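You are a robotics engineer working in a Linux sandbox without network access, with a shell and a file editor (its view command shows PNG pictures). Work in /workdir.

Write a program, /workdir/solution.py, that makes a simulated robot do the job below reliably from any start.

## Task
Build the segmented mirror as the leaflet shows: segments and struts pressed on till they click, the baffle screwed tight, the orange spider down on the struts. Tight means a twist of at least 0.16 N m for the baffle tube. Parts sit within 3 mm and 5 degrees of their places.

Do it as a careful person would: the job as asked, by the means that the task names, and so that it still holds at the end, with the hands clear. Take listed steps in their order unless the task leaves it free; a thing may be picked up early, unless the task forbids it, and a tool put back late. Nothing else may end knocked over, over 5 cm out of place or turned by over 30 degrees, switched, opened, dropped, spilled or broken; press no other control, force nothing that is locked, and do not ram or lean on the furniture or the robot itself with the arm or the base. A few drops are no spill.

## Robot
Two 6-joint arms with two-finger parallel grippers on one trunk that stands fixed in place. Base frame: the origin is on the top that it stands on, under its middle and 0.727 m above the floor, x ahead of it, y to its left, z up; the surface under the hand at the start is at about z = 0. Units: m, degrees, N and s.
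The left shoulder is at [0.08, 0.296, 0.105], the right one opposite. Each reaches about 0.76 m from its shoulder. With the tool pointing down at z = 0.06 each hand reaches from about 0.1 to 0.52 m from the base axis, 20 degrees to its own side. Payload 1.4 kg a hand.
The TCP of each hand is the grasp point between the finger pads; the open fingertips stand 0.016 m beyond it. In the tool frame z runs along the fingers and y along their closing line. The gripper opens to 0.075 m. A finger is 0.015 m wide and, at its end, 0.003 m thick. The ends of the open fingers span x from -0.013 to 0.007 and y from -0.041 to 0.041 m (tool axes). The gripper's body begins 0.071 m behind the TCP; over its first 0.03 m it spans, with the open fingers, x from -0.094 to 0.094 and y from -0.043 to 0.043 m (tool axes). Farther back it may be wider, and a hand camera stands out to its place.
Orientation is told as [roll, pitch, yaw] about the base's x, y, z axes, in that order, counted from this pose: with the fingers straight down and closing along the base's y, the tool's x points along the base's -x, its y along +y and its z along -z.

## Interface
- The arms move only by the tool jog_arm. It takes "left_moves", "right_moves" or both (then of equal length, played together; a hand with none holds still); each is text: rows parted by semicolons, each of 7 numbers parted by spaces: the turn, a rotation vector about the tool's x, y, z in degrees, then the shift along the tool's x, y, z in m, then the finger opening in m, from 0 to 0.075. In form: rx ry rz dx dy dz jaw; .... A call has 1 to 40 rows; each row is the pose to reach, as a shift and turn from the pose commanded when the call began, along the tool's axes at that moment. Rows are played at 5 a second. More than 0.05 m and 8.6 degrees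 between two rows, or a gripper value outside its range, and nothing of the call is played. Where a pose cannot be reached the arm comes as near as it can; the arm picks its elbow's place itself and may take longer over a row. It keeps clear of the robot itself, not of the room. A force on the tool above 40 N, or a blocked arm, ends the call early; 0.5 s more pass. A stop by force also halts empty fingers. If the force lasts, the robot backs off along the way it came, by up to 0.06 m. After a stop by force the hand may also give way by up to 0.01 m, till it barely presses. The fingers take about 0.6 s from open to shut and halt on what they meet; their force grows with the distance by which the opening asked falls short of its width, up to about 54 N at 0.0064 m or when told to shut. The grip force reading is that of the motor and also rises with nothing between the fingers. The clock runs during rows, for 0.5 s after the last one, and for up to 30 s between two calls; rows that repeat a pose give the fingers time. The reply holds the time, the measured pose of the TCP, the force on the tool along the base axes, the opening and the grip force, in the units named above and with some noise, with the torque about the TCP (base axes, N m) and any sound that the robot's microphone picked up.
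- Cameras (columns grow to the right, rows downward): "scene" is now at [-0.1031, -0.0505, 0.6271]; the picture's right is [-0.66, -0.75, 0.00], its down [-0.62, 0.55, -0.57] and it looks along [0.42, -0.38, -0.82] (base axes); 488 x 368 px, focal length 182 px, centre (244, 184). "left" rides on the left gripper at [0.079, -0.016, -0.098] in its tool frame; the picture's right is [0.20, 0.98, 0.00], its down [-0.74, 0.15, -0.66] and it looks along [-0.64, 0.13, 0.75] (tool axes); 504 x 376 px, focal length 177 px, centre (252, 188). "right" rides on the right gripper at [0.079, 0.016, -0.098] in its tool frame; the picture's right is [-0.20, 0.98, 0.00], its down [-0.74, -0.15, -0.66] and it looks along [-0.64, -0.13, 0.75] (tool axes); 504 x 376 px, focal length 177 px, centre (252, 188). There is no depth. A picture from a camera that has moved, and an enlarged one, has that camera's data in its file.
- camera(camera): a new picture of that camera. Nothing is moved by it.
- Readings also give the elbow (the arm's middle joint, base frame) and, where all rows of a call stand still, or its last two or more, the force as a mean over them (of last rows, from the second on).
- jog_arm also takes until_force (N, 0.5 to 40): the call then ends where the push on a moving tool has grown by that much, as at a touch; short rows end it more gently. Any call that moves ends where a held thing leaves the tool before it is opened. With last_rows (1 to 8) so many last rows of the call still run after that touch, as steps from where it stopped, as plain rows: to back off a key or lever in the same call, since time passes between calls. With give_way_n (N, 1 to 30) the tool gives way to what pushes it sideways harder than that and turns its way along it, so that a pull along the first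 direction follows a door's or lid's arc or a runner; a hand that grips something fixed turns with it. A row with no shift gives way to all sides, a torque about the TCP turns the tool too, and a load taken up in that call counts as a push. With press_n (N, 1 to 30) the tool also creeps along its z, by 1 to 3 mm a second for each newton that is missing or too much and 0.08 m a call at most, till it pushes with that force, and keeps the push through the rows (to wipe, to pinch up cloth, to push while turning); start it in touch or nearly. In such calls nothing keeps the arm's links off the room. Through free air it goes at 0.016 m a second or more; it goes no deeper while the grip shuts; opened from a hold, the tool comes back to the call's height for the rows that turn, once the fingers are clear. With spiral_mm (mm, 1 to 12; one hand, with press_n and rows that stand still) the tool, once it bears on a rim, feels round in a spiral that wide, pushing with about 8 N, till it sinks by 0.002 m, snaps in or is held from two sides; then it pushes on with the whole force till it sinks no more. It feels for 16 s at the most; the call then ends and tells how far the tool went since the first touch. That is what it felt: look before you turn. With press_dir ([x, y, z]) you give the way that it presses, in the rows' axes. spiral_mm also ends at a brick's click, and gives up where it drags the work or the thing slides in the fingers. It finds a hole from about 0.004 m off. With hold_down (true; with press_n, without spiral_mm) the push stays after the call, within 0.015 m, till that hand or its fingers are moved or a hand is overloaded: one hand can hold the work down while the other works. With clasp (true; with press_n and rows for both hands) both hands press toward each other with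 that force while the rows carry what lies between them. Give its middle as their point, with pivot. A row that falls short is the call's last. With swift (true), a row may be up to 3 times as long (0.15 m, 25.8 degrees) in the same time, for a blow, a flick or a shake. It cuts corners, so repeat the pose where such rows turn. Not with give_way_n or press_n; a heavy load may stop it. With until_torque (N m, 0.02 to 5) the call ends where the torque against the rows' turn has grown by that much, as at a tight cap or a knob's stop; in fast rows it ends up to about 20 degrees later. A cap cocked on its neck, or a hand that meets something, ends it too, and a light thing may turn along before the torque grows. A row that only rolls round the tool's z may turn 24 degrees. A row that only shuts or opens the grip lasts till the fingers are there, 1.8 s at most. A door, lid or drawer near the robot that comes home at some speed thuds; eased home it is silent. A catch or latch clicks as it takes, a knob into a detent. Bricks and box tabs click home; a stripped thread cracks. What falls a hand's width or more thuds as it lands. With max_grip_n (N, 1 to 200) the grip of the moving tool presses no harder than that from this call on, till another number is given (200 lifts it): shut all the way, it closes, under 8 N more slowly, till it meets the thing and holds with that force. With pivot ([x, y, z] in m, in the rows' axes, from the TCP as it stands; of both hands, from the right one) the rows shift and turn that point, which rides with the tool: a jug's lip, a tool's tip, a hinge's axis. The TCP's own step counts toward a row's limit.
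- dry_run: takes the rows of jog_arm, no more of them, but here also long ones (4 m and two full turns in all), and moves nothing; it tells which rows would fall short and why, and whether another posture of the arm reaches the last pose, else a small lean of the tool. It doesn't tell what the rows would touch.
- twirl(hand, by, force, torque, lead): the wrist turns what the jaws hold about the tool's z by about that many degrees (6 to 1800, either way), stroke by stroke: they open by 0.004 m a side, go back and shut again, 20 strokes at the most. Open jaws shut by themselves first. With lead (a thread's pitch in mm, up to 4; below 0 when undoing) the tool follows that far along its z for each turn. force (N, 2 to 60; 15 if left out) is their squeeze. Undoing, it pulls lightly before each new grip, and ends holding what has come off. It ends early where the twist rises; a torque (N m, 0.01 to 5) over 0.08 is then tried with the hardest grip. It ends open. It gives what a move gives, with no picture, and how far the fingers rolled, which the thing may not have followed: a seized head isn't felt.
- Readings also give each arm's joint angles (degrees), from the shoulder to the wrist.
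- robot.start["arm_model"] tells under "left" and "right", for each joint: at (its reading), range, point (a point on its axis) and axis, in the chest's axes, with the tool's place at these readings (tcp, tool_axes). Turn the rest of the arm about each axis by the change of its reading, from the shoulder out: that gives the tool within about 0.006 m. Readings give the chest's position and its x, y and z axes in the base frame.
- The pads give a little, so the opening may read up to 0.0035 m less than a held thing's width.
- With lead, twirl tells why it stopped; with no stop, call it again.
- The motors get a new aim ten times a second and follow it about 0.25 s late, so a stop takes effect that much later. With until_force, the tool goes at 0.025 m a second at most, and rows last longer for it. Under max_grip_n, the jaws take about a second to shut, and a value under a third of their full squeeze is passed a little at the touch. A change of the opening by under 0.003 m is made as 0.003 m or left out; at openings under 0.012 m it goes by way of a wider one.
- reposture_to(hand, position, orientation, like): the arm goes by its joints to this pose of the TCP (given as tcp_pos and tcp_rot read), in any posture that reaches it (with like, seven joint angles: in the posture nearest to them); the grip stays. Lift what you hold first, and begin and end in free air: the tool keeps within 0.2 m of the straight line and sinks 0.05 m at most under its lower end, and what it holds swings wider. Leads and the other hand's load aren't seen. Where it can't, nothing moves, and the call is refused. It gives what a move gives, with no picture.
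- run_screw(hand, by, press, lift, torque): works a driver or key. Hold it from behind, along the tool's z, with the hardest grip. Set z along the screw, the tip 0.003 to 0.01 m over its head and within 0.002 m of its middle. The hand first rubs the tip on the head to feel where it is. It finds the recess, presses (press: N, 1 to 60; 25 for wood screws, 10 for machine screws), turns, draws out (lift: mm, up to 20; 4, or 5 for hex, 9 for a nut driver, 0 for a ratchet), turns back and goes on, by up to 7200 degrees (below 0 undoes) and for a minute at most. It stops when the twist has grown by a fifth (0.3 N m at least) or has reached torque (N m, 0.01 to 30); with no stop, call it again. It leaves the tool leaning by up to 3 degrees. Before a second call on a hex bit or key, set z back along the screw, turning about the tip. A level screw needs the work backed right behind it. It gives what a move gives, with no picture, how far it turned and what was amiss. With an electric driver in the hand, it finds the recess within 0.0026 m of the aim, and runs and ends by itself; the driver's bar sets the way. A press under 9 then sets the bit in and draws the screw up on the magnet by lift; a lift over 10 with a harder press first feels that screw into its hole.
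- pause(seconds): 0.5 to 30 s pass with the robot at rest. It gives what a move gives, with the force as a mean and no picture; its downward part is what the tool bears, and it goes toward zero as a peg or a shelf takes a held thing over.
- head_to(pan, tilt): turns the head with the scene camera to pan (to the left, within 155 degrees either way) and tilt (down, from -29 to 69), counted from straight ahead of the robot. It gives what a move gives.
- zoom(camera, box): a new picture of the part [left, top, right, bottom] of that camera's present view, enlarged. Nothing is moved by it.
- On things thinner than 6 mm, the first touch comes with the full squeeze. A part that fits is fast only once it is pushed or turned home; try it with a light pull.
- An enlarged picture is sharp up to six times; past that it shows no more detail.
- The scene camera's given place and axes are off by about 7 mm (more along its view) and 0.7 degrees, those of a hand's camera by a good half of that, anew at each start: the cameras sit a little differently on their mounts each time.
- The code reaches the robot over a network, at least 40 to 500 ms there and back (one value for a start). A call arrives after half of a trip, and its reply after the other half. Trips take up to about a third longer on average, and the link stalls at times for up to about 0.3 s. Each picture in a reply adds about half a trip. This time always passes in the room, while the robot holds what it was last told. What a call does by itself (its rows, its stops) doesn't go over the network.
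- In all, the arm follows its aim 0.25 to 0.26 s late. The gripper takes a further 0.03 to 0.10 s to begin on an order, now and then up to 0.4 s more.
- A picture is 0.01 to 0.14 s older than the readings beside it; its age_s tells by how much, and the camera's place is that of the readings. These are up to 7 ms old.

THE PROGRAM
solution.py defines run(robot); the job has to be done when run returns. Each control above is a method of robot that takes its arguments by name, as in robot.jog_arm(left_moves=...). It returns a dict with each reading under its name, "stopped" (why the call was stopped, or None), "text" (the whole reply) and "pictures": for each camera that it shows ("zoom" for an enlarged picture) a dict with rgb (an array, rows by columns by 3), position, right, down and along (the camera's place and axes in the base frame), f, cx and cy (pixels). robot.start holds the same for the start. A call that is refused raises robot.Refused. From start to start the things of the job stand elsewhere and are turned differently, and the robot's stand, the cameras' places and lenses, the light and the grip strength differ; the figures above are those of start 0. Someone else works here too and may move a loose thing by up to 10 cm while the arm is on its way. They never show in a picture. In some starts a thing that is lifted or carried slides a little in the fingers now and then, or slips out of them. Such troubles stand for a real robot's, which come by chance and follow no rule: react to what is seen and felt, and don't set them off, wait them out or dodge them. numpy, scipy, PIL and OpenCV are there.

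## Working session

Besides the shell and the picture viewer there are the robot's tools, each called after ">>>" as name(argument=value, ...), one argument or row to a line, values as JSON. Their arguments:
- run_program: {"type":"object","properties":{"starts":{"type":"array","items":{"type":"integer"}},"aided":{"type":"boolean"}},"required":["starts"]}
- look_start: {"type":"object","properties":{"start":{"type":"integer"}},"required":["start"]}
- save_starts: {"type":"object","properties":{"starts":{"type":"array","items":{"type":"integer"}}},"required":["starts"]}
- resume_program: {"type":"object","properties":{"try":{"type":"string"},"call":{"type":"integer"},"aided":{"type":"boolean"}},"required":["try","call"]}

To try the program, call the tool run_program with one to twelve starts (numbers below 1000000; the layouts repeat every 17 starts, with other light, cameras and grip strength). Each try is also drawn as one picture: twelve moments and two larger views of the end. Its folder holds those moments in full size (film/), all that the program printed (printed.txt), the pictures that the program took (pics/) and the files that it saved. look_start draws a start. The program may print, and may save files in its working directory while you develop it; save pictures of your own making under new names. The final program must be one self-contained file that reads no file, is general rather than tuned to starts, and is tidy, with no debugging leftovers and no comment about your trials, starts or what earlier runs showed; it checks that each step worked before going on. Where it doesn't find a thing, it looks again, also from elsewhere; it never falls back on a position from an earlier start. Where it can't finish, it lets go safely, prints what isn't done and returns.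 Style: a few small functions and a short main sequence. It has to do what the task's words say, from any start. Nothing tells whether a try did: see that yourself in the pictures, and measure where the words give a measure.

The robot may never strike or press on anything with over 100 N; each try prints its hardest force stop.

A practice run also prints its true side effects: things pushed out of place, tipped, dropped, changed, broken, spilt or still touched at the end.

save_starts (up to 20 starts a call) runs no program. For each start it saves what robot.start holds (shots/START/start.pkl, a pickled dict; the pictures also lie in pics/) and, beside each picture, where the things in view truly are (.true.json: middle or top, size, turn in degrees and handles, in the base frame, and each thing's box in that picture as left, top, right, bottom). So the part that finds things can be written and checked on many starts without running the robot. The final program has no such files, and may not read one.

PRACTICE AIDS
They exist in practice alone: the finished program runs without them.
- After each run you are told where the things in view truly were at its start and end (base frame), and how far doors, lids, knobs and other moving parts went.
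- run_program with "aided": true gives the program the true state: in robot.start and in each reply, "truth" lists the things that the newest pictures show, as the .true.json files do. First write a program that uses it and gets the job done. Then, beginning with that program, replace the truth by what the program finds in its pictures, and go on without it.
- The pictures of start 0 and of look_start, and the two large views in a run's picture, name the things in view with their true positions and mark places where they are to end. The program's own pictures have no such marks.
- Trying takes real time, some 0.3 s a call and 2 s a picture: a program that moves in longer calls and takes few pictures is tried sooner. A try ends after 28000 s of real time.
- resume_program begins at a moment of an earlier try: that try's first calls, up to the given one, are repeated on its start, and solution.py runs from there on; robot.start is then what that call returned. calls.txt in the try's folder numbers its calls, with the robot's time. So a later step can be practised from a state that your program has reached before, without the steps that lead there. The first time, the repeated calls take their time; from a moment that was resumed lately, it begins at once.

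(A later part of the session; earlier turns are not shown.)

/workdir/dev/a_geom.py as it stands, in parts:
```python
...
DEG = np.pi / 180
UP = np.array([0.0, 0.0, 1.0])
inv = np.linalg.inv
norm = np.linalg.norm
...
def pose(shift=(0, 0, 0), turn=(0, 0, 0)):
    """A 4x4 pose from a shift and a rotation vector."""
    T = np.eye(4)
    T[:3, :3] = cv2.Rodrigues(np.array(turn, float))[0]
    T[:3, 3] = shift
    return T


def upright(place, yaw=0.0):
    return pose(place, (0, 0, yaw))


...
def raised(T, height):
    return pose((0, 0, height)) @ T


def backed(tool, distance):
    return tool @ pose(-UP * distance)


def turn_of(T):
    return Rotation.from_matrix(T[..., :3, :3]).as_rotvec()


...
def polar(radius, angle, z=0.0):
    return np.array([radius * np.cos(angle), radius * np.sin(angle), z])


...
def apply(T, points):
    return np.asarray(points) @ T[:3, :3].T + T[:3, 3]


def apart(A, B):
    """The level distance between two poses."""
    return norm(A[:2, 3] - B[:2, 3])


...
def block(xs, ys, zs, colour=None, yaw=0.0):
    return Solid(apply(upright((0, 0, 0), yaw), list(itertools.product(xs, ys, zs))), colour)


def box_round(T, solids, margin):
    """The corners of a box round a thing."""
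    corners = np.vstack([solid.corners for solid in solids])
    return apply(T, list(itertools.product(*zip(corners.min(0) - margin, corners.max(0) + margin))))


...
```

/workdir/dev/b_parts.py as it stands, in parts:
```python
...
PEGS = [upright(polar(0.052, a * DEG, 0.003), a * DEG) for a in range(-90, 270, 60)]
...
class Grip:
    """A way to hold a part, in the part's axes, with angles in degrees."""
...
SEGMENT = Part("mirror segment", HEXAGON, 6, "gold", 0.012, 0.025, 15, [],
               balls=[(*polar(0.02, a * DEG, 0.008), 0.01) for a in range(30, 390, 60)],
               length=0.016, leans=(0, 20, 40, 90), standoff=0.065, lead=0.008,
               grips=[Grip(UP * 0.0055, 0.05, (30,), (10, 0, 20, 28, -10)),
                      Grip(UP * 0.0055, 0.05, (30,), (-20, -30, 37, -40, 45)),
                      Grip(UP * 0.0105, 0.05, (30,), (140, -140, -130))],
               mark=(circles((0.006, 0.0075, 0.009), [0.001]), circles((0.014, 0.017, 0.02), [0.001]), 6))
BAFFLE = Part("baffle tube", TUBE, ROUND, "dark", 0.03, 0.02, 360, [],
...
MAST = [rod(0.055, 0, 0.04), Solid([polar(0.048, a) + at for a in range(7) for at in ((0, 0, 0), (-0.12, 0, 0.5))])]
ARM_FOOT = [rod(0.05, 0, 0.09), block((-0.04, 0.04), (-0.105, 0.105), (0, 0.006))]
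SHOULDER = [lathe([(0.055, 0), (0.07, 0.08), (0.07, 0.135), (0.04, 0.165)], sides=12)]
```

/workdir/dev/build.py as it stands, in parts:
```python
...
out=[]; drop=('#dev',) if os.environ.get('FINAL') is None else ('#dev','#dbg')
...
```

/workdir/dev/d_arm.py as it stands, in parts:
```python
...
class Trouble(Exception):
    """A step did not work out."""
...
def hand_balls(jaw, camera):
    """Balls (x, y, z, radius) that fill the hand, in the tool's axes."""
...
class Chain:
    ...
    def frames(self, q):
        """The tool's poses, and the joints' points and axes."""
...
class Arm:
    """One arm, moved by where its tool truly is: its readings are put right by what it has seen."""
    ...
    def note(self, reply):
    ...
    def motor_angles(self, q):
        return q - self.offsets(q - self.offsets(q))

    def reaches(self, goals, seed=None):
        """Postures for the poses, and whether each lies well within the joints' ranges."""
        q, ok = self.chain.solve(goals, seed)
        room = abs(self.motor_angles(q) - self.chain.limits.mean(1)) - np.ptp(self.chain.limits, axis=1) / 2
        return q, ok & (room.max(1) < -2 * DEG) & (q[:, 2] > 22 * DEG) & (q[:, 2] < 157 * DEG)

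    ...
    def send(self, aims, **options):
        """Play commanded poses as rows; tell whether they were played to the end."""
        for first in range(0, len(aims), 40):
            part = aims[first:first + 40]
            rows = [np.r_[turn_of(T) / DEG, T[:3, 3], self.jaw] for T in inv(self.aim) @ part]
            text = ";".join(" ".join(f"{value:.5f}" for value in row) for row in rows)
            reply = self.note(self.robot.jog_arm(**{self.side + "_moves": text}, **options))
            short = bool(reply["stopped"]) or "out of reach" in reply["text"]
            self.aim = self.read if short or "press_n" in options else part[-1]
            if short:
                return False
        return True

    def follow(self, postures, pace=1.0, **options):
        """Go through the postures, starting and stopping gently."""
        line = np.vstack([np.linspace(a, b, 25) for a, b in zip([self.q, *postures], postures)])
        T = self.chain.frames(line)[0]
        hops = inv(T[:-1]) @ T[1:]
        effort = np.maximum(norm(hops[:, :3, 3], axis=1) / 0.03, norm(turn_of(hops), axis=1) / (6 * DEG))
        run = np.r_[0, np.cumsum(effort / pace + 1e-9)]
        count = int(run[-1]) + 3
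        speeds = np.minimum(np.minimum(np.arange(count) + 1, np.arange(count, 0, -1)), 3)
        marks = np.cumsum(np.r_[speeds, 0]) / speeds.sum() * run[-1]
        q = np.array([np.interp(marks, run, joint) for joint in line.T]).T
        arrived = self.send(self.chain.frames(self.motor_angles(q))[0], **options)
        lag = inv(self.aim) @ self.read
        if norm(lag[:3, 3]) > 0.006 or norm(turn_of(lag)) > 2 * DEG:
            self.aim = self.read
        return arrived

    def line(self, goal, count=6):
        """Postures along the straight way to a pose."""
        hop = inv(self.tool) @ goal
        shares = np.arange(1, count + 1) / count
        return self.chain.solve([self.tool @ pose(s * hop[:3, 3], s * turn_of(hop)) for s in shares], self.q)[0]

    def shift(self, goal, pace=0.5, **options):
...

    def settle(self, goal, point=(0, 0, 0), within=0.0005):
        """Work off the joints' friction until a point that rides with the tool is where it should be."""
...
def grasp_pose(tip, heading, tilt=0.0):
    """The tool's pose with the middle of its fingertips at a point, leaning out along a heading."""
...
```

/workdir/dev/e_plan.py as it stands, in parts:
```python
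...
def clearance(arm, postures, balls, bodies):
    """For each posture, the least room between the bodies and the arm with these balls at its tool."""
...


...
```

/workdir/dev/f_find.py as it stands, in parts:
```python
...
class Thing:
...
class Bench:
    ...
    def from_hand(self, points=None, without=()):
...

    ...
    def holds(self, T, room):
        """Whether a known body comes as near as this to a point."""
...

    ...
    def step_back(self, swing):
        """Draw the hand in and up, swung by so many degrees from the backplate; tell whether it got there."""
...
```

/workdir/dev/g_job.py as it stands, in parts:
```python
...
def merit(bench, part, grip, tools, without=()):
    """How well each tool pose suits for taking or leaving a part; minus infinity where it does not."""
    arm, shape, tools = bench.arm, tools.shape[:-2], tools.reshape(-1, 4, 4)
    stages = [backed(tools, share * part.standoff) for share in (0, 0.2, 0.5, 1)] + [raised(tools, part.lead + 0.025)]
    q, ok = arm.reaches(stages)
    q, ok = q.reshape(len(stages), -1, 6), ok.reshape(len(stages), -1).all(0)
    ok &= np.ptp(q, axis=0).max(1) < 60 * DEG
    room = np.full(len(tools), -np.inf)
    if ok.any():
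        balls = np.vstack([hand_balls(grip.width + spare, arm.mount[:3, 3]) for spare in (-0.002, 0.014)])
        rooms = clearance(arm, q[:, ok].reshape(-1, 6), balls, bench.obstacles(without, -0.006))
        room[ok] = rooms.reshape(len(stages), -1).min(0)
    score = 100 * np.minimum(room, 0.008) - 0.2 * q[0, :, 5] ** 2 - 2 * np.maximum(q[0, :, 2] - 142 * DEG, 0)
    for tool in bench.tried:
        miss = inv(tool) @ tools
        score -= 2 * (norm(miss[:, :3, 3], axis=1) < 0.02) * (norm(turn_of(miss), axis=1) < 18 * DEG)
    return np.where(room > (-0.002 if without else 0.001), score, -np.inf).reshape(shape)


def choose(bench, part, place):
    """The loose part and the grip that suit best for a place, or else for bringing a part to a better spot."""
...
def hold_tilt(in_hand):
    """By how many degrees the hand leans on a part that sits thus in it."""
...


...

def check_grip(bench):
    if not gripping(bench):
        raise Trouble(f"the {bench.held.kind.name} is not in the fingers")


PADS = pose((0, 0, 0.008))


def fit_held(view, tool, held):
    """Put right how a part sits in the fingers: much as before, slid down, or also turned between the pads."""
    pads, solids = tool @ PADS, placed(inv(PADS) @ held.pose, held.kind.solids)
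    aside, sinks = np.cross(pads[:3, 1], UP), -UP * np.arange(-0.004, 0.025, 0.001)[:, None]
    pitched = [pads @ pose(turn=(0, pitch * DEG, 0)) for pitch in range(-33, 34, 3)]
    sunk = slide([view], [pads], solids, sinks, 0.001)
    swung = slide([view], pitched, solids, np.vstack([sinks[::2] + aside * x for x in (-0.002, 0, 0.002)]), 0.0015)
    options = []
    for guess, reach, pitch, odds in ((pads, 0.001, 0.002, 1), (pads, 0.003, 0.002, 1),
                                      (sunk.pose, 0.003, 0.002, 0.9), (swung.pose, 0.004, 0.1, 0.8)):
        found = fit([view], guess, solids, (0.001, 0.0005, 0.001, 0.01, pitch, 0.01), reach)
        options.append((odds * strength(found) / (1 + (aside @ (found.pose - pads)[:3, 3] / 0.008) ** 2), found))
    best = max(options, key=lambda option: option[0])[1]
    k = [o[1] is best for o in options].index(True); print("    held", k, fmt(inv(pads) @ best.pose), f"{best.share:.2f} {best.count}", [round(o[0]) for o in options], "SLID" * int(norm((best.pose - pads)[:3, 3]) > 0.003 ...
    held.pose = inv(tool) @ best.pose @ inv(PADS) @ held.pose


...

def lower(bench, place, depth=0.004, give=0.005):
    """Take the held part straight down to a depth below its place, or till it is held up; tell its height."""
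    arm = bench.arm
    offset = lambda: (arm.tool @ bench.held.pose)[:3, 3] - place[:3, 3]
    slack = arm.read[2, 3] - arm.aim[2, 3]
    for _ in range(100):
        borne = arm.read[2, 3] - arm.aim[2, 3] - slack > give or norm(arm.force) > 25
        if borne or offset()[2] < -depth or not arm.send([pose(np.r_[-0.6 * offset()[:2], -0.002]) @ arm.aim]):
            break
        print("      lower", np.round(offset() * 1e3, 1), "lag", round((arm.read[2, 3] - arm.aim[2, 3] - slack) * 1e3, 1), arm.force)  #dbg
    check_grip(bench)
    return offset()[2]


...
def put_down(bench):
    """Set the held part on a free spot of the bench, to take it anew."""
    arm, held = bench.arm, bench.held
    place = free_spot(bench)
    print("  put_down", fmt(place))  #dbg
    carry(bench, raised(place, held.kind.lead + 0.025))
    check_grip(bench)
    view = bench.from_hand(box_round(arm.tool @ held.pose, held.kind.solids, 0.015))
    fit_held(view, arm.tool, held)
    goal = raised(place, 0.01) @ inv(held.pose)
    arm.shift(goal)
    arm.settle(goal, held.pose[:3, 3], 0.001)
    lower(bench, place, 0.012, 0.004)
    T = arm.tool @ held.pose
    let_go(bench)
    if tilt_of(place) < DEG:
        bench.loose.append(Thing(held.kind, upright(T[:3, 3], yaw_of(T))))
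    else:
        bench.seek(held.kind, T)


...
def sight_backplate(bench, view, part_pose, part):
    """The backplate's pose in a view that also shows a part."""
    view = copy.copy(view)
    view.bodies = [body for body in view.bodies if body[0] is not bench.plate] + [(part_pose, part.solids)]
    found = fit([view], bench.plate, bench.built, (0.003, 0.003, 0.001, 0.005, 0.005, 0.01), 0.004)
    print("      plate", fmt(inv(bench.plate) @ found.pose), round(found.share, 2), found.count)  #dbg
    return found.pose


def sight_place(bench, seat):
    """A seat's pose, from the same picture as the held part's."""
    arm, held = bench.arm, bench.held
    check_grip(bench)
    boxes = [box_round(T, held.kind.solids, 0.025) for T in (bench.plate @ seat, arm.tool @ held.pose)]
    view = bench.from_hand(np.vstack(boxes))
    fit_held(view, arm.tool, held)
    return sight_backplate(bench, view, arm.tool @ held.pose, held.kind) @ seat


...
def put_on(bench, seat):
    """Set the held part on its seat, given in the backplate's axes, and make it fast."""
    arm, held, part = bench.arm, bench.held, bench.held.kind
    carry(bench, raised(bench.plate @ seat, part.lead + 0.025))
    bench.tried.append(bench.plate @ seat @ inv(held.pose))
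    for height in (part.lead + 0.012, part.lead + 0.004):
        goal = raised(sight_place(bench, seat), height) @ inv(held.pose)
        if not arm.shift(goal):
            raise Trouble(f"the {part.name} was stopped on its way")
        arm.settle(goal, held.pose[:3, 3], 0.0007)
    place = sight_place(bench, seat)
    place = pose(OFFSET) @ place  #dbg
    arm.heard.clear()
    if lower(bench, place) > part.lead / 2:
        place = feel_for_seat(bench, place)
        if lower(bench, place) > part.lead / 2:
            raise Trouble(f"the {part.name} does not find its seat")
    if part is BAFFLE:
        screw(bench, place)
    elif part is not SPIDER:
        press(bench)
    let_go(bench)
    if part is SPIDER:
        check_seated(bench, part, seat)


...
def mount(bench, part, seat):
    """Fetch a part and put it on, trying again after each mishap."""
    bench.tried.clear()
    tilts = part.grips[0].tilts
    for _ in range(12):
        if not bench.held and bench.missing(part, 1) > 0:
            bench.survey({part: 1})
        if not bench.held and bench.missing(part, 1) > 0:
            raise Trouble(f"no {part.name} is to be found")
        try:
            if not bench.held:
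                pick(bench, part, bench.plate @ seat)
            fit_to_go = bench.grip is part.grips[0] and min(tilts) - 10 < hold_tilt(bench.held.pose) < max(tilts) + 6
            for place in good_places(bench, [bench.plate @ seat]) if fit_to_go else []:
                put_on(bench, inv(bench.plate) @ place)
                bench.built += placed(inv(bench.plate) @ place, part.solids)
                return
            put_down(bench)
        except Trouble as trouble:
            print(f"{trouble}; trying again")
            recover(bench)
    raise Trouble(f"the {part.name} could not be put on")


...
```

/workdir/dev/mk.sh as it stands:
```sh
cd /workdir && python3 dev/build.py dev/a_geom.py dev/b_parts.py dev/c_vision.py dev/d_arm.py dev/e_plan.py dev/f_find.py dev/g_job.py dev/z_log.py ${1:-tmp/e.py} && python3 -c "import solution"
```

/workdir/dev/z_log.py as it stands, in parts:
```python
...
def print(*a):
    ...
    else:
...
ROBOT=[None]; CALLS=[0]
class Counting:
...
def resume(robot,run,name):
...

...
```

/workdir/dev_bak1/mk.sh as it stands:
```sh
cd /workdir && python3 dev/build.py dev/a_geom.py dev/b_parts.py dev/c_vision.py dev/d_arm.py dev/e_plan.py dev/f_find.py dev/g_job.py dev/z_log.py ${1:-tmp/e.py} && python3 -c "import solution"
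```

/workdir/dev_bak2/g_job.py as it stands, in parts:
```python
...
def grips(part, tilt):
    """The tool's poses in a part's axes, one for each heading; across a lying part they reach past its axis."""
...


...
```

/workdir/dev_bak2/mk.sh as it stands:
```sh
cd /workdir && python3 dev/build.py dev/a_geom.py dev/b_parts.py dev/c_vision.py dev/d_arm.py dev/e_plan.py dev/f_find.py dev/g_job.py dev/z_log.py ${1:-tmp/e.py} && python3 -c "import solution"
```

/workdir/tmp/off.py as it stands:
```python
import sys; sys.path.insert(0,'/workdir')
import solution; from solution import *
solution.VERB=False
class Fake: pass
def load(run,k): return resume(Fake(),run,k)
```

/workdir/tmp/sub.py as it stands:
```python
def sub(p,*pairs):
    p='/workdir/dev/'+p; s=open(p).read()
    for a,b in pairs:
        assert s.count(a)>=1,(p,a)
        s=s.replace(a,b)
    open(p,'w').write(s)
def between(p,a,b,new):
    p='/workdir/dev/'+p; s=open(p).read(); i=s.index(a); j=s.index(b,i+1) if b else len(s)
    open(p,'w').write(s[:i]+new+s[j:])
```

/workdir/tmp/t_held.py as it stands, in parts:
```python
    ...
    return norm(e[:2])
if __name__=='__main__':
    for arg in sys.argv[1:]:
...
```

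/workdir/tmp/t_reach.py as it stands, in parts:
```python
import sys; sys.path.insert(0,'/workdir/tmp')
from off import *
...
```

```bash
cd /workdir && nproc && ls runs/02[3-7]_start*/cp_0.pkl | tr '\n' ' ' && cat > tmp/t_moved.py <<'E'
import sys; sys.path.insert(0,'/workdir/tmp')
import os; os.environ['OMP_NUM_THREADS']='1'; os.environ['OPENBLAS_NUM_THREADS']='1'
from off import *
import glob, multiprocessing as mp
solution.print=lambda *a: None
runs={}
for f in sorted(glob.glob('runs/02[3-7]_start*/cp_0.pkl')):
    r=f.split('/')[1]; runs[int(r.split('start')[1])%17]=r
def job(lay):
    rng=np.random.default_rng(lay); out=[]
    try: b=load(runs[lay],0)
    except Exception as e: return [(lay,'ERR',str(e))]
    b.fixed[0]=(np.eye(4),MAST)
    allt=list(b.loose); segs=[t for t in allt if t.kind is SEGMENT]
    n=0
    while n<60:
        t=segs[rng.integers(len(segs))]
        T=upright(t.pose[:3,3]+polar(rng.uniform(.05,.1),rng.uniform(0,7)),rng.uniform(0,7))
        b.loose=[u for u in allt if u is not t]
        if b.holds(raised(T,0.008),0.022) or apart(T,b.plate)<0.135: 
            if not apart(T,pose(b.arm.chain.base))<0.08 or apart(T,pose(b.arm.chain.base))<0.055: continue
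        n+=1
        b.loose=[u for u in allt if u.kind is not SEGMENT]+[Thing(SEGMENT,T)]
        try:
            th,g,h=choose(b,SEGMENT,b.plate@PEGS[5]); res=(SEGMENT.grips.index(g),round(hold_tilt(inv(h))))
        except Trouble: res=None
        out.append((lay,res,round(apart(T,pose(b.arm.chain.base)),3),round(norm(T[:2,3]),3),np.round(apply(inv(b.fixed[-1][0]),T[:3,3]),3)[:2],round(apart(T,b.plate),3)))
    return out
if __name__=='__main__':
    with mp.Pool(4) as p: R=sum(p.map(job,sorted(runs)),[])
    print(len(R),'none',sum(r[1] is None for r in R),'regrasp',sum(r[1] is not None and r[1][0]>0 for r in R))
    for r in R:
        if r[1] is None or r[1][0]: print(r)
E
time python3 tmp/t_moved.py
```

```text
2
runs/023_start0/cp_0.pkl runs/023_start10/cp_0.pkl runs/023_start11/cp_0.pkl runs/023_start12/cp_0.pkl runs/023_start13/cp_0.pkl runs/023_start9/cp_0.pkl runs/024_start14/cp_0.pkl runs/024_start4/cp_0.pkl runs/024_start5/cp_0.pkl runs/024_start6/cp_0.pkl runs/024_start7/cp_0.pkl runs/024_start8/cp_0.pkl runs/025_start1/cp_0.pkl runs/025_start15/cp_0.pkl runs/025_start16/cp_0.pkl runs/025_start2/cp_0.pkl runs/025_start3/cp_0.pkl runs/026_start12/cp_0.pkl runs/026_start14/cp_0.pkl runs/026_start4/cp_0.pkl runs/026_start5/cp_0.pkl runs/026_start6/cp_0.pkl runs/026_start7/cp_0.pkl runs/027_start22/cp_0.pkl runs/027_start24/cp_0.pkl runs/027_start29/cp_0.pkl runs/027_start33/cp_0.pkl runs/027_start38/cp_0.pkl runs/027_start5/cp_0.pkl 1020 none 22 regrasp 55
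(0, (1, -40), np.float64(0.08), np.float64(0.262), array([-0.316, -0.572]), np.float64(0.417))
(0, None, np.float64(0.07), np.float64(0.243), array([-0.287, -0.488]), np.float64(0.334))
(0, (1, -30), np.float64(0.094), np.float64(0.338), array([-0.181, -0.469]), np.float64(0.257))
(1, (1, -40), np.float64(0.291), np.float64(0.095), array([-0.394, -0.503]), np.float64(0.455))
(1, (1, -30), np.float64(0.093), np.float64(0.388), array([-0.013, -0.532]), np.float64(0.291))
(1, None, np.float64(0.062), np.float64(0.249), array([-0.147, -0.497]), np.float64(0.285))
(1, (1, -30), np.float64(0.094), np.float64(0.309), array([-0.075, -0.454]), np.float64(0.219))
(1, (1, -40), np.float64(0.307), np.float64(0.113), array([-0.412, -0.518]), np.float64(0.479))
(1, (1, -20), np.float64(0.111), np.float64(0.34), array([-0.043, -0.452]), np.float64(0.212))
(2, (1, -40), np.float64(0.069), np.float64(0.258), array([-0.282, -0.459]), np.float64(0.311))
(2, (1, -30), np.float64(0.097), np.float64(0.288), array([-0.241, -0.431]), np.float64(0.262))
(2, None, np.float64(0.232), np.float64(0.077), array([-0.445, -0.379]), np.float64(0.414))
(3, None, np.float64(0.109), np.float64(0.273), array([-0.159, -0.389]), np.float64(0.171))
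(5, (1, -30), np.float64(0.118), np.float64(0.277), array([-0.315, -0.181]), np.float64(0.216))
(6, (1, -30), np.float64(0.1), np.float64(0.335), array([-0.098, -0.421]), np.float64(0.224))
(6, (1, 37), np.float64(0.508), np.float64(0.315), array([-0.339, -0.017]), np.float64(0.393))
(7, (1, -30), np.float64(0.087), np.float64(0.345), array([-0.195, -0.443]), np.float64(0.276))
(7, (1, -30), np.float64(0.096), np.float64(0.292), array([-0.238, -0.403]), np.float64(0.272))
(8, (1, 45), np.float64(0.521), np.float64(0.305), array([-0.354, -0.004]), np.float64(0.385))
(8, (1, 37), np.float64(0.508), np.float64(0.273), array([-0.386, -0.033]), np.float64(0.397))
(8, (1, 37), np.float64(0.236), np.float64(0.08), array([-0.365, -0.375]), np.float64(0.36))
(8, None, np.float64(0.079), np.float64(0.236), array([-0.235, -0.47 ]), np.float64(0.315))
(8, (1, 45), np.float64(0.51), np.float64(0.254), array([-0.425, -0.053]), np.float64(0.423))
(8, (1, 45), np.float64(0.533), np.float64(0.289), array([-0.409, -0.017]), np.float64(0.425))
(8, (1, 37), np.float64(0.501), np.float64(0.274), array([-0.37 , -0.033]), np.float64(0.383))
(8, (1, 45), np.float64(0.552), np.float64(0.332), array([-0.364,  0.025]), np.float64(0.41))
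(8, None, np.float64(0.464), np.float64(0.319), array([-0.242, -0.03 ]), np.float64(0.281))
(9, (1, 45), np.float64(0.623), np.float64(0.864), array([-0.45 , -0.302]), np.float64(0.457))
(9, (1, 37), np.float64(0.592), np.float64(0.836), array([-0.425, -0.324]), np.float64(0.436))
(9, (1, 37), np.float64(0.61), np.float64(0.772), array([-0.295, -0.106]), np.float64(0.325))
(9, (1, 45), np.float64(0.647), np.float64(0.858), array([-0.421, -0.199]), np.float64(0.425))
(9, (1, 37), np.float64(0.583), np.float64(0.816), array([-0.399, -0.287]), np.float64(0.404))
(9, None, np.float64(0.687), np.float64(0.882), array([-0.425, -0.135]), np.float64(0.44))
(9, None, np.float64(0.061), np.float64(0.266), array([ 0.145, -0.496]), np.float64(0.295))
(9, None, np.float64(0.667), np.float64(0.863), array([-0.412, -0.151]), np.float64(0.423))
(9, (1, 45), np.float64(0.623), np.float64(0.8), array([-0.335, -0.128]), np.float64(0.355))
(9, (1, 37), np.float64(0.591), np.float64(0.762), array([-0.297, -0.134]), np.float64(0.316))
(9, (1, 45), np.float64(0.642), np.float64(0.897), array([-0.49 , -0.355]), np.float64(0.506))
(10, (1, -30), np.float64(0.107), np.float64(0.287), array([-0.305, -0.556]), np.float64(0.427))
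(10, (1, -40), np.float64(0.079), np.float64(0.266), array([-0.296, -0.519]), np.float64(0.39))
(10, (1, -40), np.float64(0.073), np.float64(0.238), array([-0.273, -0.432]), np.float64(0.307))
(10, (1, -20), np.float64(0.12), np.float64(0.285), array([-0.316, -0.564]), np.float64(0.439))
(10, (1, -40), np.float64(0.076), np.float64(0.233), array([-0.281, -0.436]), np.float64(0.315))
(10, (1, -30), np.float64(0.095), np.float64(0.256), array([-0.313, -0.521]), np.float64(0.402))
(11, None, np.float64(0.119), np.float64(0.396), array([-0.172, -0.12 ]), np.float64(0.154))
(11, None, np.float64(0.078), np.float64(0.356), array([-0.215, -0.122]), np.float64(0.183))
(11, None, np.float64(0.071), np.float64(0.363), array([-0.218, -0.1  ]), np.float64(0.2))
(11, None, np.float64(0.059), np.float64(0.278), array([-0.286, -0.155]), np.float64(0.228))
(12, (1, -20), np.float64(0.119), np.float64(0.337), array([-0.143, -0.385]), np.float64(0.224))
(12, None, np.float64(0.062), np.float64(0.27), array([-0.223, -0.419]), np.float64(0.302))
(13, None, np.float64(0.717), np.float64(0.898), array([-0.3  , -0.414]), np.float64(0.479))
(13, None, np.float64(0.676), np.float64(0.839), array([-0.232, -0.446]), np.float64(0.432))
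(13, (1, 37), np.float64(0.584), np.float64(0.787), array([-0.205, -0.311]), np.float64(0.356))
(13, (1, 37), np.float64(0.58), np.float64(0.675), array([-0.03 , -0.519]), np.float64(0.338))
(13, (1, 37), np.float64(0.587), np.float64(0.781), array([-0.196, -0.335]), np.float64(0.354))
(13, None, np.float64(0.656), np.float64(0.852), array([-0.265, -0.351]), np.float64(0.424))
(13, (1, 45), np.float64(0.631), np.float64(0.827), array([-0.241, -0.343]), np.float64(0.399))
(13, (1, 37), np.float64(0.605), np.float64(0.805), array([-0.221, -0.326]), np.float64(0.375))
(13, None, np.float64(0.682), np.float64(0.837), array([-0.224, -0.466]), np.float64(0.436))
(13, (1, 37), np.float64(0.587), np.float64(0.695), array([-0.058, -0.505]), np.float64(0.342))
(13, (1, 37), np.float64(0.583), np.float64(0.678), array([-0.033, -0.521]), np.float64(0.341))
(13, None, np.float64(0.695), np.float64(0.843), array([-0.222, -0.491]), np.float64(0.449))
(13, (1, 37), np.float64(0.621), np.float64(0.823), array([-0.24 , -0.323]), np.float64(0.393))
(13, None, np.float64(0.68), np.float64(0.834), array([-0.221, -0.468]), np.float64(0.434))
(14, (1, -30), np.float64(0.095), np.float64(0.26), array([-0.3  , -0.393]), np.float64(0.313))
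(14, (1, 45), np.float64(0.557), np.float64(0.449), array([-0.252,  0.066]), np.float64(0.362))
(14, (1, -20), np.float64(0.097), np.float64(0.311), array([-0.252, -0.409]), np.float64(0.283))
(14, None, np.float64(0.584), np.float64(0.471), array([-0.252,  0.094]), np.float64(0.385))
(14, None, np.float64(0.551), np.float64(0.44), array([-0.259,  0.061]), np.float64(0.363))
(14, (1, -20), np.float64(0.106), np.float64(0.258), array([-0.298, -0.382]), np.float64(0.305))
(15, (1, -30), np.float64(0.092), np.float64(0.285), array([-0.085, -0.42 ]), np.float64(0.266))
(15, (1, -40), np.float64(0.076), np.float64(0.243), array([-0.138, -0.445]), np.float64(0.321))
(15, (1, -40), np.float64(0.073), np.float64(0.271), array([-0.105, -0.438]), np.float64(0.293))
(16, (1, -30), np.float64(0.112), np.float64(0.383), array([-0.176, -0.48 ]), np.float64(0.269))
(16, (1, -40), np.float64(0.068), np.float64(0.334), array([-0.227, -0.475]), np.float64(0.29))
(16, (1, -40), np.float64(0.068), np.float64(0.317), array([-0.24 , -0.461]), np.float64(0.287))
(16, (1, 37), np.float64(0.217), np.float64(0.089), array([-0.46 , -0.388]), np.float64(0.429))
real	1m19.346s
user	2m28.520s
sys	0m3.091s
```

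```bash
cd /workdir && cat > tmp/t_dry.py <<'E'
import sys; sys.path.insert(0,'/workdir/tmp')
from off import *
D=pickle.load(open('runs/020_start2/dry.pkl','rb'))
S=pickle.load(open('shots/2/start.pkl','rb'))
class R: start=S
arm=Arm(R(),'right')
q=np.array([d[0] for d in D]); bad=np.array(['body' in d[1] for d in D])
import collections
print(collections.Counter(re.sub(r'[\d.]+','N',d[1].split('\n')[0])[:150] for d in D).most_common(8))
balls=hand_balls(0.064,arm.mount[:3,3])
bodies=[(np.eye(4),MAST),(pose(arm.chain.base),ARM_FOOT),(pose(arm.chain.base),SHOULDER)]
C=np.array([clearance(arm,q,balls,[b]) for b in bodies]).T
c=C.min(1); T=arm.chain.frames(q)[0]
for lo,hi in ((-1,-0.02),(-0.02,-0.01),(-0.01,-0.002),(-0.002,0.005),(0.005,0.015),(0.015,0.03),(0.03,1)):
    m=(c>=lo)&(c<hi); print(lo,hi,m.sum(),'bad',bad[m].sum())
for i in np.where(bad&(c>-0.002))[0]:
    print(np.round(C[i]*1e3),np.round(np.degrees(q[i])),np.round((T[i,:3,3]-arm.chain.base)*1e3),re.findall(r'short by [^)]*',D[i][1])[-1:], re.findall(r'rows? [\d\-, to]+',D[i][1])[:1])
E
python3 tmp/t_dry.py
```

```text
[('every row is in reach', 552), ("right hand would fall short: row N (row N: the arm would meet the robot's body; short by N m and N degrees; no clear posture reaches the last pose fro", 43), ("right hand would fall short: row N, N (row N: the arm would meet the robot's body; short by N m and N degrees; no clear posture reaches the last pose ", 28), ('right hand would fall short: row N, N, N, N, N, N, N (row N: joint N at its end (N is at the shoulder); short by N m and N degrees; another posture of', 21), ("right hand would fall short: row N, N, N (row N: the arm would meet the robot's body; short by N m and N degrees; no clear posture reaches the last po", 11), ('right hand would fall short: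 row N (row N: joint N at its end (N is at the shoulder); short by N m and N degrees; another posture of the arm reaches t', 10), ('right hand would fall short: row N, N, N, N, N, N, N (row N: joint N at its end (N is at the shoulder); short by N m and N degrees; no clear posture r', 4), ("right hand would fall short: row N, N, N, N (row N: the arm would meet the robot's body; short by N m and N degrees; no clear posture reaches the last", 4)]
-1 -0.02 53 bad 48
-0.02 -0.01 39 bad 27
-0.01 -0.002 18 bad 7
-0.002 0.005 24 bad 6
0.005 0.015 50 bad 5
0.015 0.03 84 bad 0
0.03 1 432 bad 0
[50. 21.  4.] [-48. -43. 156.  24.  73. -18.] [ 172. -138.   54.] ['short by 0.019 m and 5.0 degrees; no clear posture reaches the last pose from here; it does with the tool turned by [-10.0, 4.0, -11.0] degrees about the base axes'] ['row 12, 13 ']
[50. 20.  1.] [ 41. -27. 146.  70. 119. 108.] [119.  45.  36.] ['short by 0.009 m and 2.0 degrees; no clear posture reaches the last pose from here; it does with the tool turned by [-5.0, 12.0, -7.0] degrees about the base axes'] ['row 13 ']
[50. 16.  9.] [-72. -29. 148.  61.  90.  83.] [  82. -111.   29.] ['short by 0.018 m and 1.0 degrees; no clear posture reaches the last pose from here; it does with the tool turned by [27.0, 13.0, 0.0] degrees about the base axes'] ['row 13 ']
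[50. 11.  1.] [-58. -33. 148.  57.  96.  33.] [ 71. -99.  32.] ['short by 0.02 m and 1.0 degrees; no clear posture reaches the last pose from here'] ['row 13 ']
[50. 23.  3.] [-67. -31. 143.  70.  70. -96.] [  65. -112.   48.] ['short by 0.014 m and 2.0 degrees; no clear posture reaches the last pose from here'] ['row 13 ']
[50.  8. 27.] [ 53. -41. 161.  33. 127.  50.] [159.  89.  18.] ['short by 0.012 m and 2.0 degrees; no clear posture reaches the last pose from here; it does with the tool turned by [-11.0, 1.0, -11.0] degrees about the base axes'] ['row 13 ']
[50. 12. 25.] [ 63. -45. 162.  33. 125.  45.] [138. 117.  22.] ['short by 0.025 m and 5.0 degrees; no clear posture reaches the last pose from here; it does with the tool turned by [-11.0, -2.0, -11.0] degrees about the base axes'] ['row 13 ']
[50. 17.  6.] [-22. -42. 164.  14.  82.  -8.] [209. -68.  23.] ['short by 0.017 m and 3.0 degrees; another posture of the arm reaches the last pose'] ['row 11, 12, 13 ']
[50. 16. -2.] [-48. -35. 142.  71. 110.  83.] [  73. -103.   62.] ['short by 0.012 m and 2.0 degrees; no clear posture reaches the last pose from here; it does with the tool turned by [18.0, 21.0, -10.0] degrees about the base axes'] ['row 13 ']
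[10. 50. 50.] [94. 40. 54. 86. 90. 56.] [-64. 411. 109.] ['short by 0.009 m and 1.0 degrees; another posture of the arm reaches the last pose'] ['row 9, 10, 11, 12, 13 ']
[50. 19.  3.] [ 12. -44. 158.  21.  84.  -6.] [213.  61.  48.] ['short by 0.005 m and 1.0 degrees; another posture of the arm reaches the last pose'] ['row 11, 12, 13 ']
```

```bash
cd /workdir && cp -r dev dev_bak3 && cat > tmp/p.py <<'E'
from sub import *
sub('d_arm.py',
('(q[:, 2] > 22 * DEG)','(q[:, 2] > 28 * DEG)'),
('''        """Go through the postures, starting and stopping gently."""''',
 '''        """Go through the postures, gently at the ends and where the elbow is nearly straight."""'''),
('''        effort = np.maximum(norm(hops[:, :3, 3], axis=1) / 0.03, norm(turn_of(hops), axis=1) / (6 * DEG))
''','''        effort = np.max([norm(hops[:, :3, 3], axis=1) / 0.03, norm(turn_of(hops), axis=1) / (6 * DEG),
                         abs(np.diff(14 / np.maximum(line[:, 2], 20 * DEG)))], axis=0)
'''),
('''            reply = self.note(self.robot.jog_arm(**{self.side + "_moves": text}, **options))
''','''            try:
                reply = self.note(self.robot.jog_arm(**{self.side + "_moves": text}, **options))
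            except self.robot.Refused as refusal:
                raise Trouble("a move was refused") from refusal
'''))
sub('b_parts.py',
('''                      Grip(UP * 0.0055, 0.05, (30,), (-20, -30, 37, -40, 45)),
''','''                      Grip(UP * 0.0055, 0.05, (30,), (-20, -30, 37, -40, 45)),
                      Grip(polar(0.011, 30 * DEG, 0.0055), 0.05, (30, 210), (-40, 45, 52)),
'''))
sub('g_job.py',
('''        score -= 2 * (norm(miss[:, :3, 3], axis=1) < 0.02) * (norm(turn_of(miss), axis=1) < 18 * DEG)
''','''        same = (norm(miss[:, :3, 3], axis=1) < 0.02) & (norm(turn_of(miss), axis=1) < 18 * DEG)
        score -= same * (4 if without else 2)
'''),
('''def fit_held(view, tool, held):
    """Put right how a part sits in the fingers: much as before, slid down, or also turned between the pads."""
''','''def fit_held(view, tool, held, swing=33):
    """How a part sits in the fingers now: much as before, slid down, or also swung between the pads."""
'''),
('range(-33, 34, 3)]','range(-swing, swing + 1, 3)]'),
('''    held.pose = inv(tool) @ best.pose @ inv(PADS) @ held.pose
''','''    if best.share > 0.35:
        return inv(tool) @ best.pose @ inv(PADS) @ held.pose
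    if swing < 90:
        return fit_held(view, tool, held, 90)
    raise Trouble(f"the {held.kind.name} cannot be made out in the fingers")


def look_at_held(bench, *others):
    """Measure the held part anew, in a picture that also shows it at these other poses."""
    arm, held, before = bench.arm, bench.held, bench.held.pose
    check_grip(bench)
    view = bench.from_hand(np.vstack([box_round(T, held.kind.solids, 0.02) for T in (arm.tool @ before, *others)]))
    held.pose = fit_held(view, arm.tool, held)
    if norm(turn_of(inv(before) @ held.pose)) > 10 * DEG:
        raise Trouble(f"the {held.kind.name} has turned in the fingers")
    return view
'''),
('''    check_grip(bench)
    fit_held(bench.from_hand(box_round(arm.tool @ bench.held.pose, part.solids, 0.015)), arm.tool, bench.held)
''','''    look_at_held(bench)
'''),
('''    check_grip(bench)
    view = bench.from_hand(box_round(arm.tool @ held.pose, held.kind.solids, 0.015))
    fit_held(view, arm.tool, held)
    goal = raised(place, 0.01) @ inv(held.pose)
    arm.shift(goal)
    arm.settle(goal, held.pose[:3, 3], 0.001)
''','''    look_at_held(bench)
    bring(bench, raised(place, 0.01))
'''),
('''def lower(bench, place''','''def bring(bench, goal):
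    """Take the held part straight to a pose close by, and exactly so."""
    arm, held = bench.arm, bench.held
    if not arm.shift(goal @ inv(held.pose)):
        raise Trouble(f"the {held.kind.name} was stopped on its way")
    arm.settle(goal @ inv(held.pose), held.pose[:3, 3], 0.0007)


def lower(bench, place'''),
('''        goal = raised(sight_place(bench, seat), height) @ inv(held.pose)
        if not arm.shift(goal):
            raise Trouble(f"the {part.name} was stopped on its way")
        arm.settle(goal, held.pose[:3, 3], 0.0007)
''','''        bring(bench, raised(sight_place(bench, seat), height))
'''),
('''    arm, held = bench.arm, bench.held
    check_grip(bench)
    boxes = [box_round(T, held.kind.solids, 0.025) for T in (bench.plate @ seat, arm.tool @ held.pose)]
    view = bench.from_hand(np.vstack(boxes))
    fit_held(view, arm.tool, held)
    return sight_backplate(bench, view, arm.tool @ held.pose, held.kind) @ seat
''','''    view = look_at_held(bench, bench.plate @ seat)
    return sight_backplate(bench, view, bench.arm.tool @ bench.held.pose, bench.held.kind) @ seat
'''),
('''found.count)  #dbg
    return found.pose
''','''found.count)  #dbg
    if found.share < 0.35:
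        raise Trouble("the backplate cannot be made out")
    return found.pose
'''),
('for _ in range(12):\n        if not bench.held and','for _ in range(16):\n        if not bench.held and'),
('box_round(T, held.kind.solids, 0.02)','box_round(T, held.kind.solids, 0.025)'),
)
E
cd tmp && python3 p.py && cd .. && sh dev/mk.sh && python3 tmp/t_moved.py | grep None | cut -c1-140
```

```text
(1, None, np.float64(0.062), np.float64(0.249), array([-0.147, -0.497]), np.float64(0.285))
(3, None, np.float64(0.109), np.float64(0.273), array([-0.159, -0.389]), np.float64(0.171))
(8, None, np.float64(0.079), np.float64(0.236), array([-0.235, -0.47 ]), np.float64(0.315))
(8, None, np.float64(0.464), np.float64(0.319), array([-0.242, -0.03 ]), np.float64(0.281))
(9, None, np.float64(0.061), np.float64(0.266), array([ 0.145, -0.496]), np.float64(0.295))
(11, None, np.float64(0.119), np.float64(0.396), array([-0.172, -0.12 ]), np.float64(0.154))
(11, None, np.float64(0.078), np.float64(0.356), array([-0.215, -0.122]), np.float64(0.183))
(11, None, np.float64(0.071), np.float64(0.363), array([-0.218, -0.1  ]), np.float64(0.2))
(13, None, np.float64(0.717), np.float64(0.898), array([-0.3  , -0.414]), np.float64(0.479))
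```

```bash
cd /workdir && cat > tmp/e_x.py <<'E'
def run(robot):
    global VERB; VERB=False
    robot=ROBOT[0]=Counting(robot); b=resume(robot,'027_start33',5); arm=b.arm; out=[]
    b.step_back(0)
    for way,r,tilt,off in itertools.product((0,-60),(0.055,0.07,0.085,0.1,0.12),(-20,-30,-40,-48),(0,25,-25,50)):
        G=grasp_pose(arm.chain.base+polar(r,way*DEG,0.002),(way+off)*DEG,tilt*DEG)
        q,ok=arm.reaches([backed(G,0.065),backed(G,0.03),G])
        if not ok.all(): out.append((way,r,tilt,off,q,None)); continue
        up=arm.q.copy(); up[0]=q[0,0]; up[5]=q[0,5]
        T=arm.chain.frames(arm.motor_angles(np.vstack([np.linspace(arm.q,up,4)[1:],np.linspace(up,q[0],7)[1:],q[1:]])))[0]
        rows=[np.r_[turn_of(t)/DEG,t[:3,3],0.064] for t in inv(arm.aim)@T]
        try: txt=robot.dry_run(right_moves=";".join(" ".join(f"{v:.5f}" for v in row) for row in rows))['text']
        except robot.Refused as e: txt='REFUSED '+str(e)
        out.append((way,r,tilt,off,q,txt))
    pickle.dump(out,open('dry.pkl','wb'))
E
sh dev/mk.sh tmp/e_x.py
```

```text
(no output)
```

>>> resume_program(
  try="027_start33",
  call=204,
  aided=true,
)

```text
start 33: the program ran to its end; ended at 355 s after 129 calls; force stops 0; side effects: none; picture: runs/031_start33/film.png
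truly, at the start (base frame, m): secondary mirror spider middle [0.618, -0.625, 0.014], turned 81.0 degrees; mirror segment middle [0.376, -0.415, 0.008], turned -8.0 degrees; mirror segment middle [0.318, -0.064, 0.008], turned 23.0 degrees; mirror segment middle [0.25, -0.171, 0.008], turned -63.0 degrees; mirror segment middle [0.259, 0.02, 0.008], turned -104.0 degrees; mirror segment middle [0.204, -0.319, 0.008], turned 156.0 degrees; mirror segment middle [0.105, -0.1, 0.008], turned -158.0 degrees; baffle tube middle [0.395, -0.517, 0.028], turned -86.0 degrees; carbon strut middle [0.513, -0.4, 0.069], turned -45.0 degrees; carbon strut middle [0.548, -0.435, 0.069], turned -45.0 degrees; carbon strut middle [0.583, -0.47, 0.069], turned -45.0 degrees
truly, at the end (base frame, m): secondary mirror spider middle [0.618, -0.625, 0.014], turned 81.0 degrees; mirror segment middle [0.373, -0.218, 0.04], turned 75.0 degrees; mirror segment middle [0.46, -0.241, 0.04], turned 15.0 degrees; mirror segment middle [0.447, -0.291, 0.04], turned -105.0 degrees; mirror segment middle [0.424, -0.204, 0.04], turned -165.0 degrees; mirror segment middle [0.204, -0.319, 0.008], turned 156.0 degrees; mirror segment middle [0.36, -0.268, 0.04], turned -165.0 degrees; baffle tube middle [0.395, -0.517, 0.028], turned -86.0 degrees; carbon strut middle [0.548, -0.435, 0.069], turned -45.0 degrees; leaflet middle [0.611, -0.124, 0.133], turned -43.0 degrees
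```

```bash
cd /workdir && cat > tmp/t_dry2.py <<'E'
import sys; sys.path.insert(0,'/workdir/tmp')
from off import *
b=load('027_start33',5); arm=b.arm
D=pickle.load(open('runs/031_start33/dry.pkl','rb'))
balls=hand_balls(0.064,arm.mount[:3,3])
bodies=[(pose(arm.chain.base),ARM_FOOT),(pose(arm.chain.base),SHOULDER),(np.eye(4),[block((-1, 1), (-1, 1), (-0.1, -0.006))])]
for way,r,tilt,off,q,txt in D:
    if way: continue
    C=np.array([clearance(arm,q,balls,[x]).min() for x in bodies])
    print(way,r,tilt,off,np.round(np.degrees(q[2])),np.round(C*1e3),'--' if txt is None else 'OK' if 'every row' in txt else re.sub(r'; (no clear|another).*','',txt.split('\n')[0])[28:150])
E
python3 tmp/t_dry2.py
```

```text
0 0.055 -20 0 [  0. -10. 148.  63.  90.   0.] [  9. -40.   6.]  row 9, 10, 11 (row 9: the arm would meet the robot's body; short by 0.021 m and 6.0 degrees
0 0.055 -20 25 [ 16. -11. 148.  63.  93.  -8.] [ -5. -40.   6.]  row 9, 10, 11 (row 9: the arm would meet the robot's body; short by 0.026 m and 7.0 degrees
0 0.055 -20 -25 [-16. -11. 148.  63.  87.   8.] [ -5. -29.   6.]  row 10, 11 (row 10: the arm would meet the robot's body; short by 0.019 m and 0.0 degrees
0 0.055 -20 50 [ 33. -14. 150.  63.  96. -16.] [-16. -40.   6.]  row 9, 10, 11 (row 9: the arm would meet the robot's body; short by 0.026 m and 7.0 degrees
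0 0.055 -30 0 [  0.   3. 143.  64.  90.   0.] [  9. -24.   5.]  row 10, 11 (row 10: the arm would meet the robot's body; short by 0.03 m and 0.0 degrees
0 0.055 -30 25 [ 18.   2. 144.  64.  94.  -6.] [ -4. -30.   5.]  row 9, 10, 11 (row 9: the arm would meet the robot's body; short by 0.004 m and 1.0 degrees
0 0.055 -30 -25 [-18.   2. 144.  64.  86.   6.] [ -4. -17.   5.]  row 10, 11 (row 10: the arm would meet the robot's body; short by 0.004 m and 0.0 degrees
0 0.055 -30 50 [ 36.  -1. 146.  64.  97. -13.] [-15. -35.   5.]  row 9, 10, 11 (row 9: the arm would meet the robot's body; short by 0.007 m and 2.0 degrees
0 0.055 -40 0 [  0.  15. 138.  67.  90.   0.] [10. -7.  4.]  row 11 (row 11: the arm would meet the robot's body; short by 0.032 m and 0.0 degrees
0 0.055 -40 25 [ 18.  14. 139.  66.  94.  -5.] [ -3. -12.   4.]  row 10, 11 (row 10: the arm would meet the robot's body; short by 0.011 m and 0.0 degrees
0 0.055 -40 -25 [-18.  14. 139.  66.  86.   5.] [-3. -8.  4.]  row 11 (row 11: the arm would meet the robot's body; short by 0.017 m and 0.0 degrees
0 0.055 -40 50 [ 37.  12. 142.  65.  98. -10.] [-14. -20.   4.]  row 10, 11 (row 10: the arm would meet the robot's body; short by 0.018 m and 0.0 degrees
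0 0.055 -48 0 [  0.  24. 135.  69.  90.   0.] [11.  5. -3.]  row 11 (row 11: the arm would meet the robot's body; short by 0.01 m and 0.0 degrees
0 0.055 -48 25 [ 19.  23. 136.  69.  95.  -4.] [-3. -8. -3.]  row 11 (row 11: the arm would meet the robot's body; short by 0.021 m and 0.0 degrees
0 0.055 -48 -25 [-19.  23. 136.  69.  85.   4.] [-3. -8. -3.] OK
0 0.055 -48 50 [ 38.  22. 138.  67.  99.  -8.] [-12. -15.  -3.]  row 11 (row 11: the arm would meet the robot's body; short by 0.029 m and 0.0 degrees
0 0.07 -20 0 [  0.  -7. 145.  62.  90.   0.] [ 22. -34.   6.]  row 10, 11 (row 10: the arm would meet the robot's body; short by 0.037 m and 1.0 degrees
0 0.07 -20 25 [ 15.  -8. 145.  62.  93. -10.] [  7. -40.   6.]  row 9, 10, 11 (row 9: the arm would meet the robot's body; short by 0.007 m and 2.0 degrees
0 0.07 -20 -25 [-15.  -8. 145.  62.  87.  10.] [  7. -21.   6.]  row 11 (row 11: the arm would meet the robot's body; short by 0.032 m and 0.0 degrees
0 0.07 -20 50 [ 30. -11. 148.  62.  97. -19.] [ -6. -36.   6.]  row 9, 10, 11 (row 9: the arm would meet the robot's body; short by 0.004 m and 1.0 degrees
0 0.07 -30 0 [  0.   6. 140.  65.  90.   0.] [ 23. -14.   5.]  row 10, 11 (row 10: the arm would meet the robot's body; short by 0.007 m and 0.0 degrees
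0 0.07 -30 25 [ 16.   5. 141.  64.  94.  -8.] [  8. -20.   5.]  row 10, 11 (row 10: the arm would meet the robot's body; short by 0.014 m and 0.0 degrees
0 0.07 -30 -25 [-16.   5. 141.  64.  86.   8.] [ 8. -7.  5.]  row 11 (row 11: the arm would meet the robot's body; short by 0.016 m and 0.0 degrees
0 0.07 -30 50 [ 33.   2. 144.  63.  99. -15.] [ -6. -24.   5.]  row 10, 11 (row 10: the arm would meet the robot's body; short by 0.021 m and 0.0 degrees
0 0.07 -40 0 [  0.  17. 135.  68.  90.   0.] [23.  4.  4.]  row 11 (row 11: the arm would meet the robot's body; short by 0.01 m and 0.0 degrees
0 0.07 -40 25 [ 17.  17. 136.  67.  95.  -6.] [ 9. -2.  4.]  row 11 (row 11: the arm would meet the robot's body; short by 0.016 m and 0.0 degrees
0 0.07 -40 -25 [-17.  17. 136.  67.  85.   6.] [9. 3. 4.] OK
0 0.07 -40 50 [ 35.  14. 139.  66. 100. -12.] [-5. -9.  4.]  row 11 (row 11: the arm would meet the robot's body; short by 0.026 m and 0.0 degrees
0 0.07 -48 0 [  0.  26. 131.  71.  90.   0.] [24. 18. -3.] --
0 0.07 -48 25 [ 18.  26. 132.  70.  96.  -5.] [10.  3. -3.] OK
0 0.07 -48 -25 [-18.  26. 132.  70.  84.   5.] [10.  3. -3.] OK
0 0.07 -48 50 [ 36.  23. 135.  68. 101. -10.] [-4. -9. -3.]  row 11 (row 11: the arm would meet the robot's body; short by 0.009 m and 0.0 degrees
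0 0.085 -20 0 [  0.  -3. 142.  62.  90.   0.] [ 35. -24.   6.]  row 10, 11 (row 10: the arm would meet the robot's body; short by 0.016 m and 0.0 degrees
0 0.085 -20 25 [ 14.  -4. 142.  62.  94. -11.] [ 21. -30.   6.]  row 10, 11 (row 10: the arm would meet the robot's body; short by 0.019 m and 0.0 degrees
0 0.085 -20 -25 [-14.  -4. 142.  62.  86.  11.] [ 21. -13.   6.]  row 11 (row 11: the arm would meet the robot's body; short by 0.007 m and 0.0 degrees
0 0.085 -20 50 [ 27.  -8. 145.  61.  98. -21.] [  8. -26.   6.]  row 10, 11 (row 10: the arm would meet the robot's body; short by 0.014 m and 0.0 degrees
0 0.085 -30 0 [  0.   9. 136.  65.  90.   0.] [36. -3.  5.]  row 11 (row 11: the arm would meet the robot's body; short by 0.016 m and 0.0 degrees
0 0.085 -30 25 [ 15.   8. 137.  65.  95.  -9.] [ 22. -10.   5.]  row 11 (row 11: the arm would meet the robot's body; short by 0.022 m and 0.0 degrees
0 0.085 -30 -25 [-15.   8. 137.  65.  85.   9.] [22.  4.  5.] OK
0 0.085 -30 50 [ 30.   4. 141.  63. 100. -17.] [  8. -14.   5.]  row 11 (row 11: the arm would meet the robot's body; short by 0.029 m and 0.0 degrees
0 0.085 -40 0 [  0.  20. 131.  69.  90.   0.] [37. 14.  4.] OK
0 0.085 -40 25 [ 16.  19. 132.  68.  96.  -7.] [23.  8.  4.] OK
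0 0.085 -40 -25 [-16.  19. 132.  68.  84.   7.] [23. 17.  4.] OK
0 0.085 -40 50 [ 32.  16. 136.  66. 101. -14.] [9. 1. 4.]  row 11 (row 11: the arm would meet the robot's body; short by 0.009 m and 0.0 degrees
0 0.085 -48 0 [  0.  28. 127.  73.  90.   0.] [38. 32. -3.] --
0 0.085 -48 25 [ 16.  28. 128.  72.  96.  -6.] [23. 17. -3.] --
0 0.085 -48 -25 [-16.  28. 128.  72.  84.   6.] [23. 17. -3.] --
0 0.085 -48 50 [ 33.  25. 132.  69. 102. -11.] [10.  5. -3.] OK
0 0.1 -20 0 [  0.   0. 138.  62.  90.   0.] [ 35. -13.   6.]  row 11 (row 11: the arm would meet the robot's body; short by 0.027 m and 0.0 degrees
0 0.1 -20 25 [ 13.  -1. 139.  61.  94. -12.] [ 35. -20.   6.]  row 11 (row 11: the arm would meet the robot's body; short by 0.031 m and 0.0 degrees
0 0.1 -20 -25 [-13.  -1. 139.  61.  86.  12.] [35. -3.  6.] OK
0 0.1 -20 50 [ 25.  -5. 143.  60.  98. -23.] [ 22. -15.   6.]  row 11 (row 11: the arm would meet the robot's body; short by 0.027 m and 0.0 degrees
0 0.1 -30 0 [  0.  11. 133.  66.  90.   0.] [50.  7.  5.] OK
0 0.1 -30 25 [ 14.  10. 134.  65.  95. -10.] [36.  1.  5.] OK
0 0.1 -30 -25 [-14.  10. 134.  65.  85.  10.] [36. 14.  5.] OK
0 0.1 -30 50 [ 28.   7. 138.  63. 101. -19.] [22. -3.  5.]  row 11 (row 11: the arm would meet the robot's body; short by 0.01 m and 0.0 degrees
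0 0.1 -40 0 [  0.  22. 127.  71.  90.   0.] [50. 29.  4.] --
0 0.1 -40 25 [ 15.  21. 129.  70.  96.  -8.] [37. 21.  4.] OK
0 0.1 -40 -25 [-15.  21. 129.  70.  84.   8.] [37. 31.  4.] OK
0 0.1 -40 50 [ 30.  18. 133.  67. 103. -15.] [23. 12.  4.] OK
0 0.1 -48 0 [  0.  31. 123.  75.  90.   0.] [50. 46. -3.] --
0 0.1 -48 25 [ 16.  30. 124.  74.  97.  -6.] [37. 32. -3.] --
0 0.1 -48 -25 [-16.  30. 124.  74.  83.   6.] [37. 32. -3.] --
0 0.1 -48 50 [ 31.  27. 129.  70. 104. -13.] [23. 19. -3.] --
0 0.12 -20 0 [  0.   4. 134.  62.  90.   0.] [35.  0.  6.] OK
0 0.12 -20 25 [ 12.   3. 135.  61.  95. -13.] [35. -6.  6.]  row 11 (row 11: the arm would meet the robot's body; short by 0.006 m and 0.0 degrees
0 0.12 -20 -25 [-11.   3. 135.  61.  85.  13.] [50. 14.  6.] OK
0 0.12 -20 50 [ 23.  -1. 139.  60.  99. -26.] [35. -2.  6.] OK
0 0.12 -30 0 [  0.  15. 128.  67.  90.   0.] [50. 23.  5.] OK
0 0.12 -30 25 [ 13.  14. 129.  66.  96. -11.] [50. 15.  5.] OK
0 0.12 -30 -25 [-13.  14. 129.  66.  84.  11.] [50. 33.  5.] OK
0 0.12 -30 50 [ 26.  10. 134.  64. 102. -21.] [42. 11.  5.] OK
0 0.12 -40 0 [  0.  26. 122.  73.  90.   0.] [50. 46.  4.] --
0 0.12 -40 25 [ 14.  24. 124.  71.  97.  -9.] [50. 40.  4.] --
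0 0.12 -40 -25 [-14.  24. 124.  71.  83.   9.] [50. 47.  4.] --
0 0.12 -40 50 [ 28.  21. 129.  68. 104. -17.] [43. 30.  4.] OK
0 0.12 -48 0 [  0.  34. 117.  77.  90.   0.] [50. 50. -3.] --
0 0.12 -48 25 [ 14.  33. 119.  76.  98.  -7.] [50. 50. -3.] --
0 0.12 -48 -25 [-14.  33. 119.  76.  82.   7.] [50. 50. -3.] --
0 0.12 -48 50 [ 29.  29. 125.  72. 105. -14.] [43. 38. -3.] --
```

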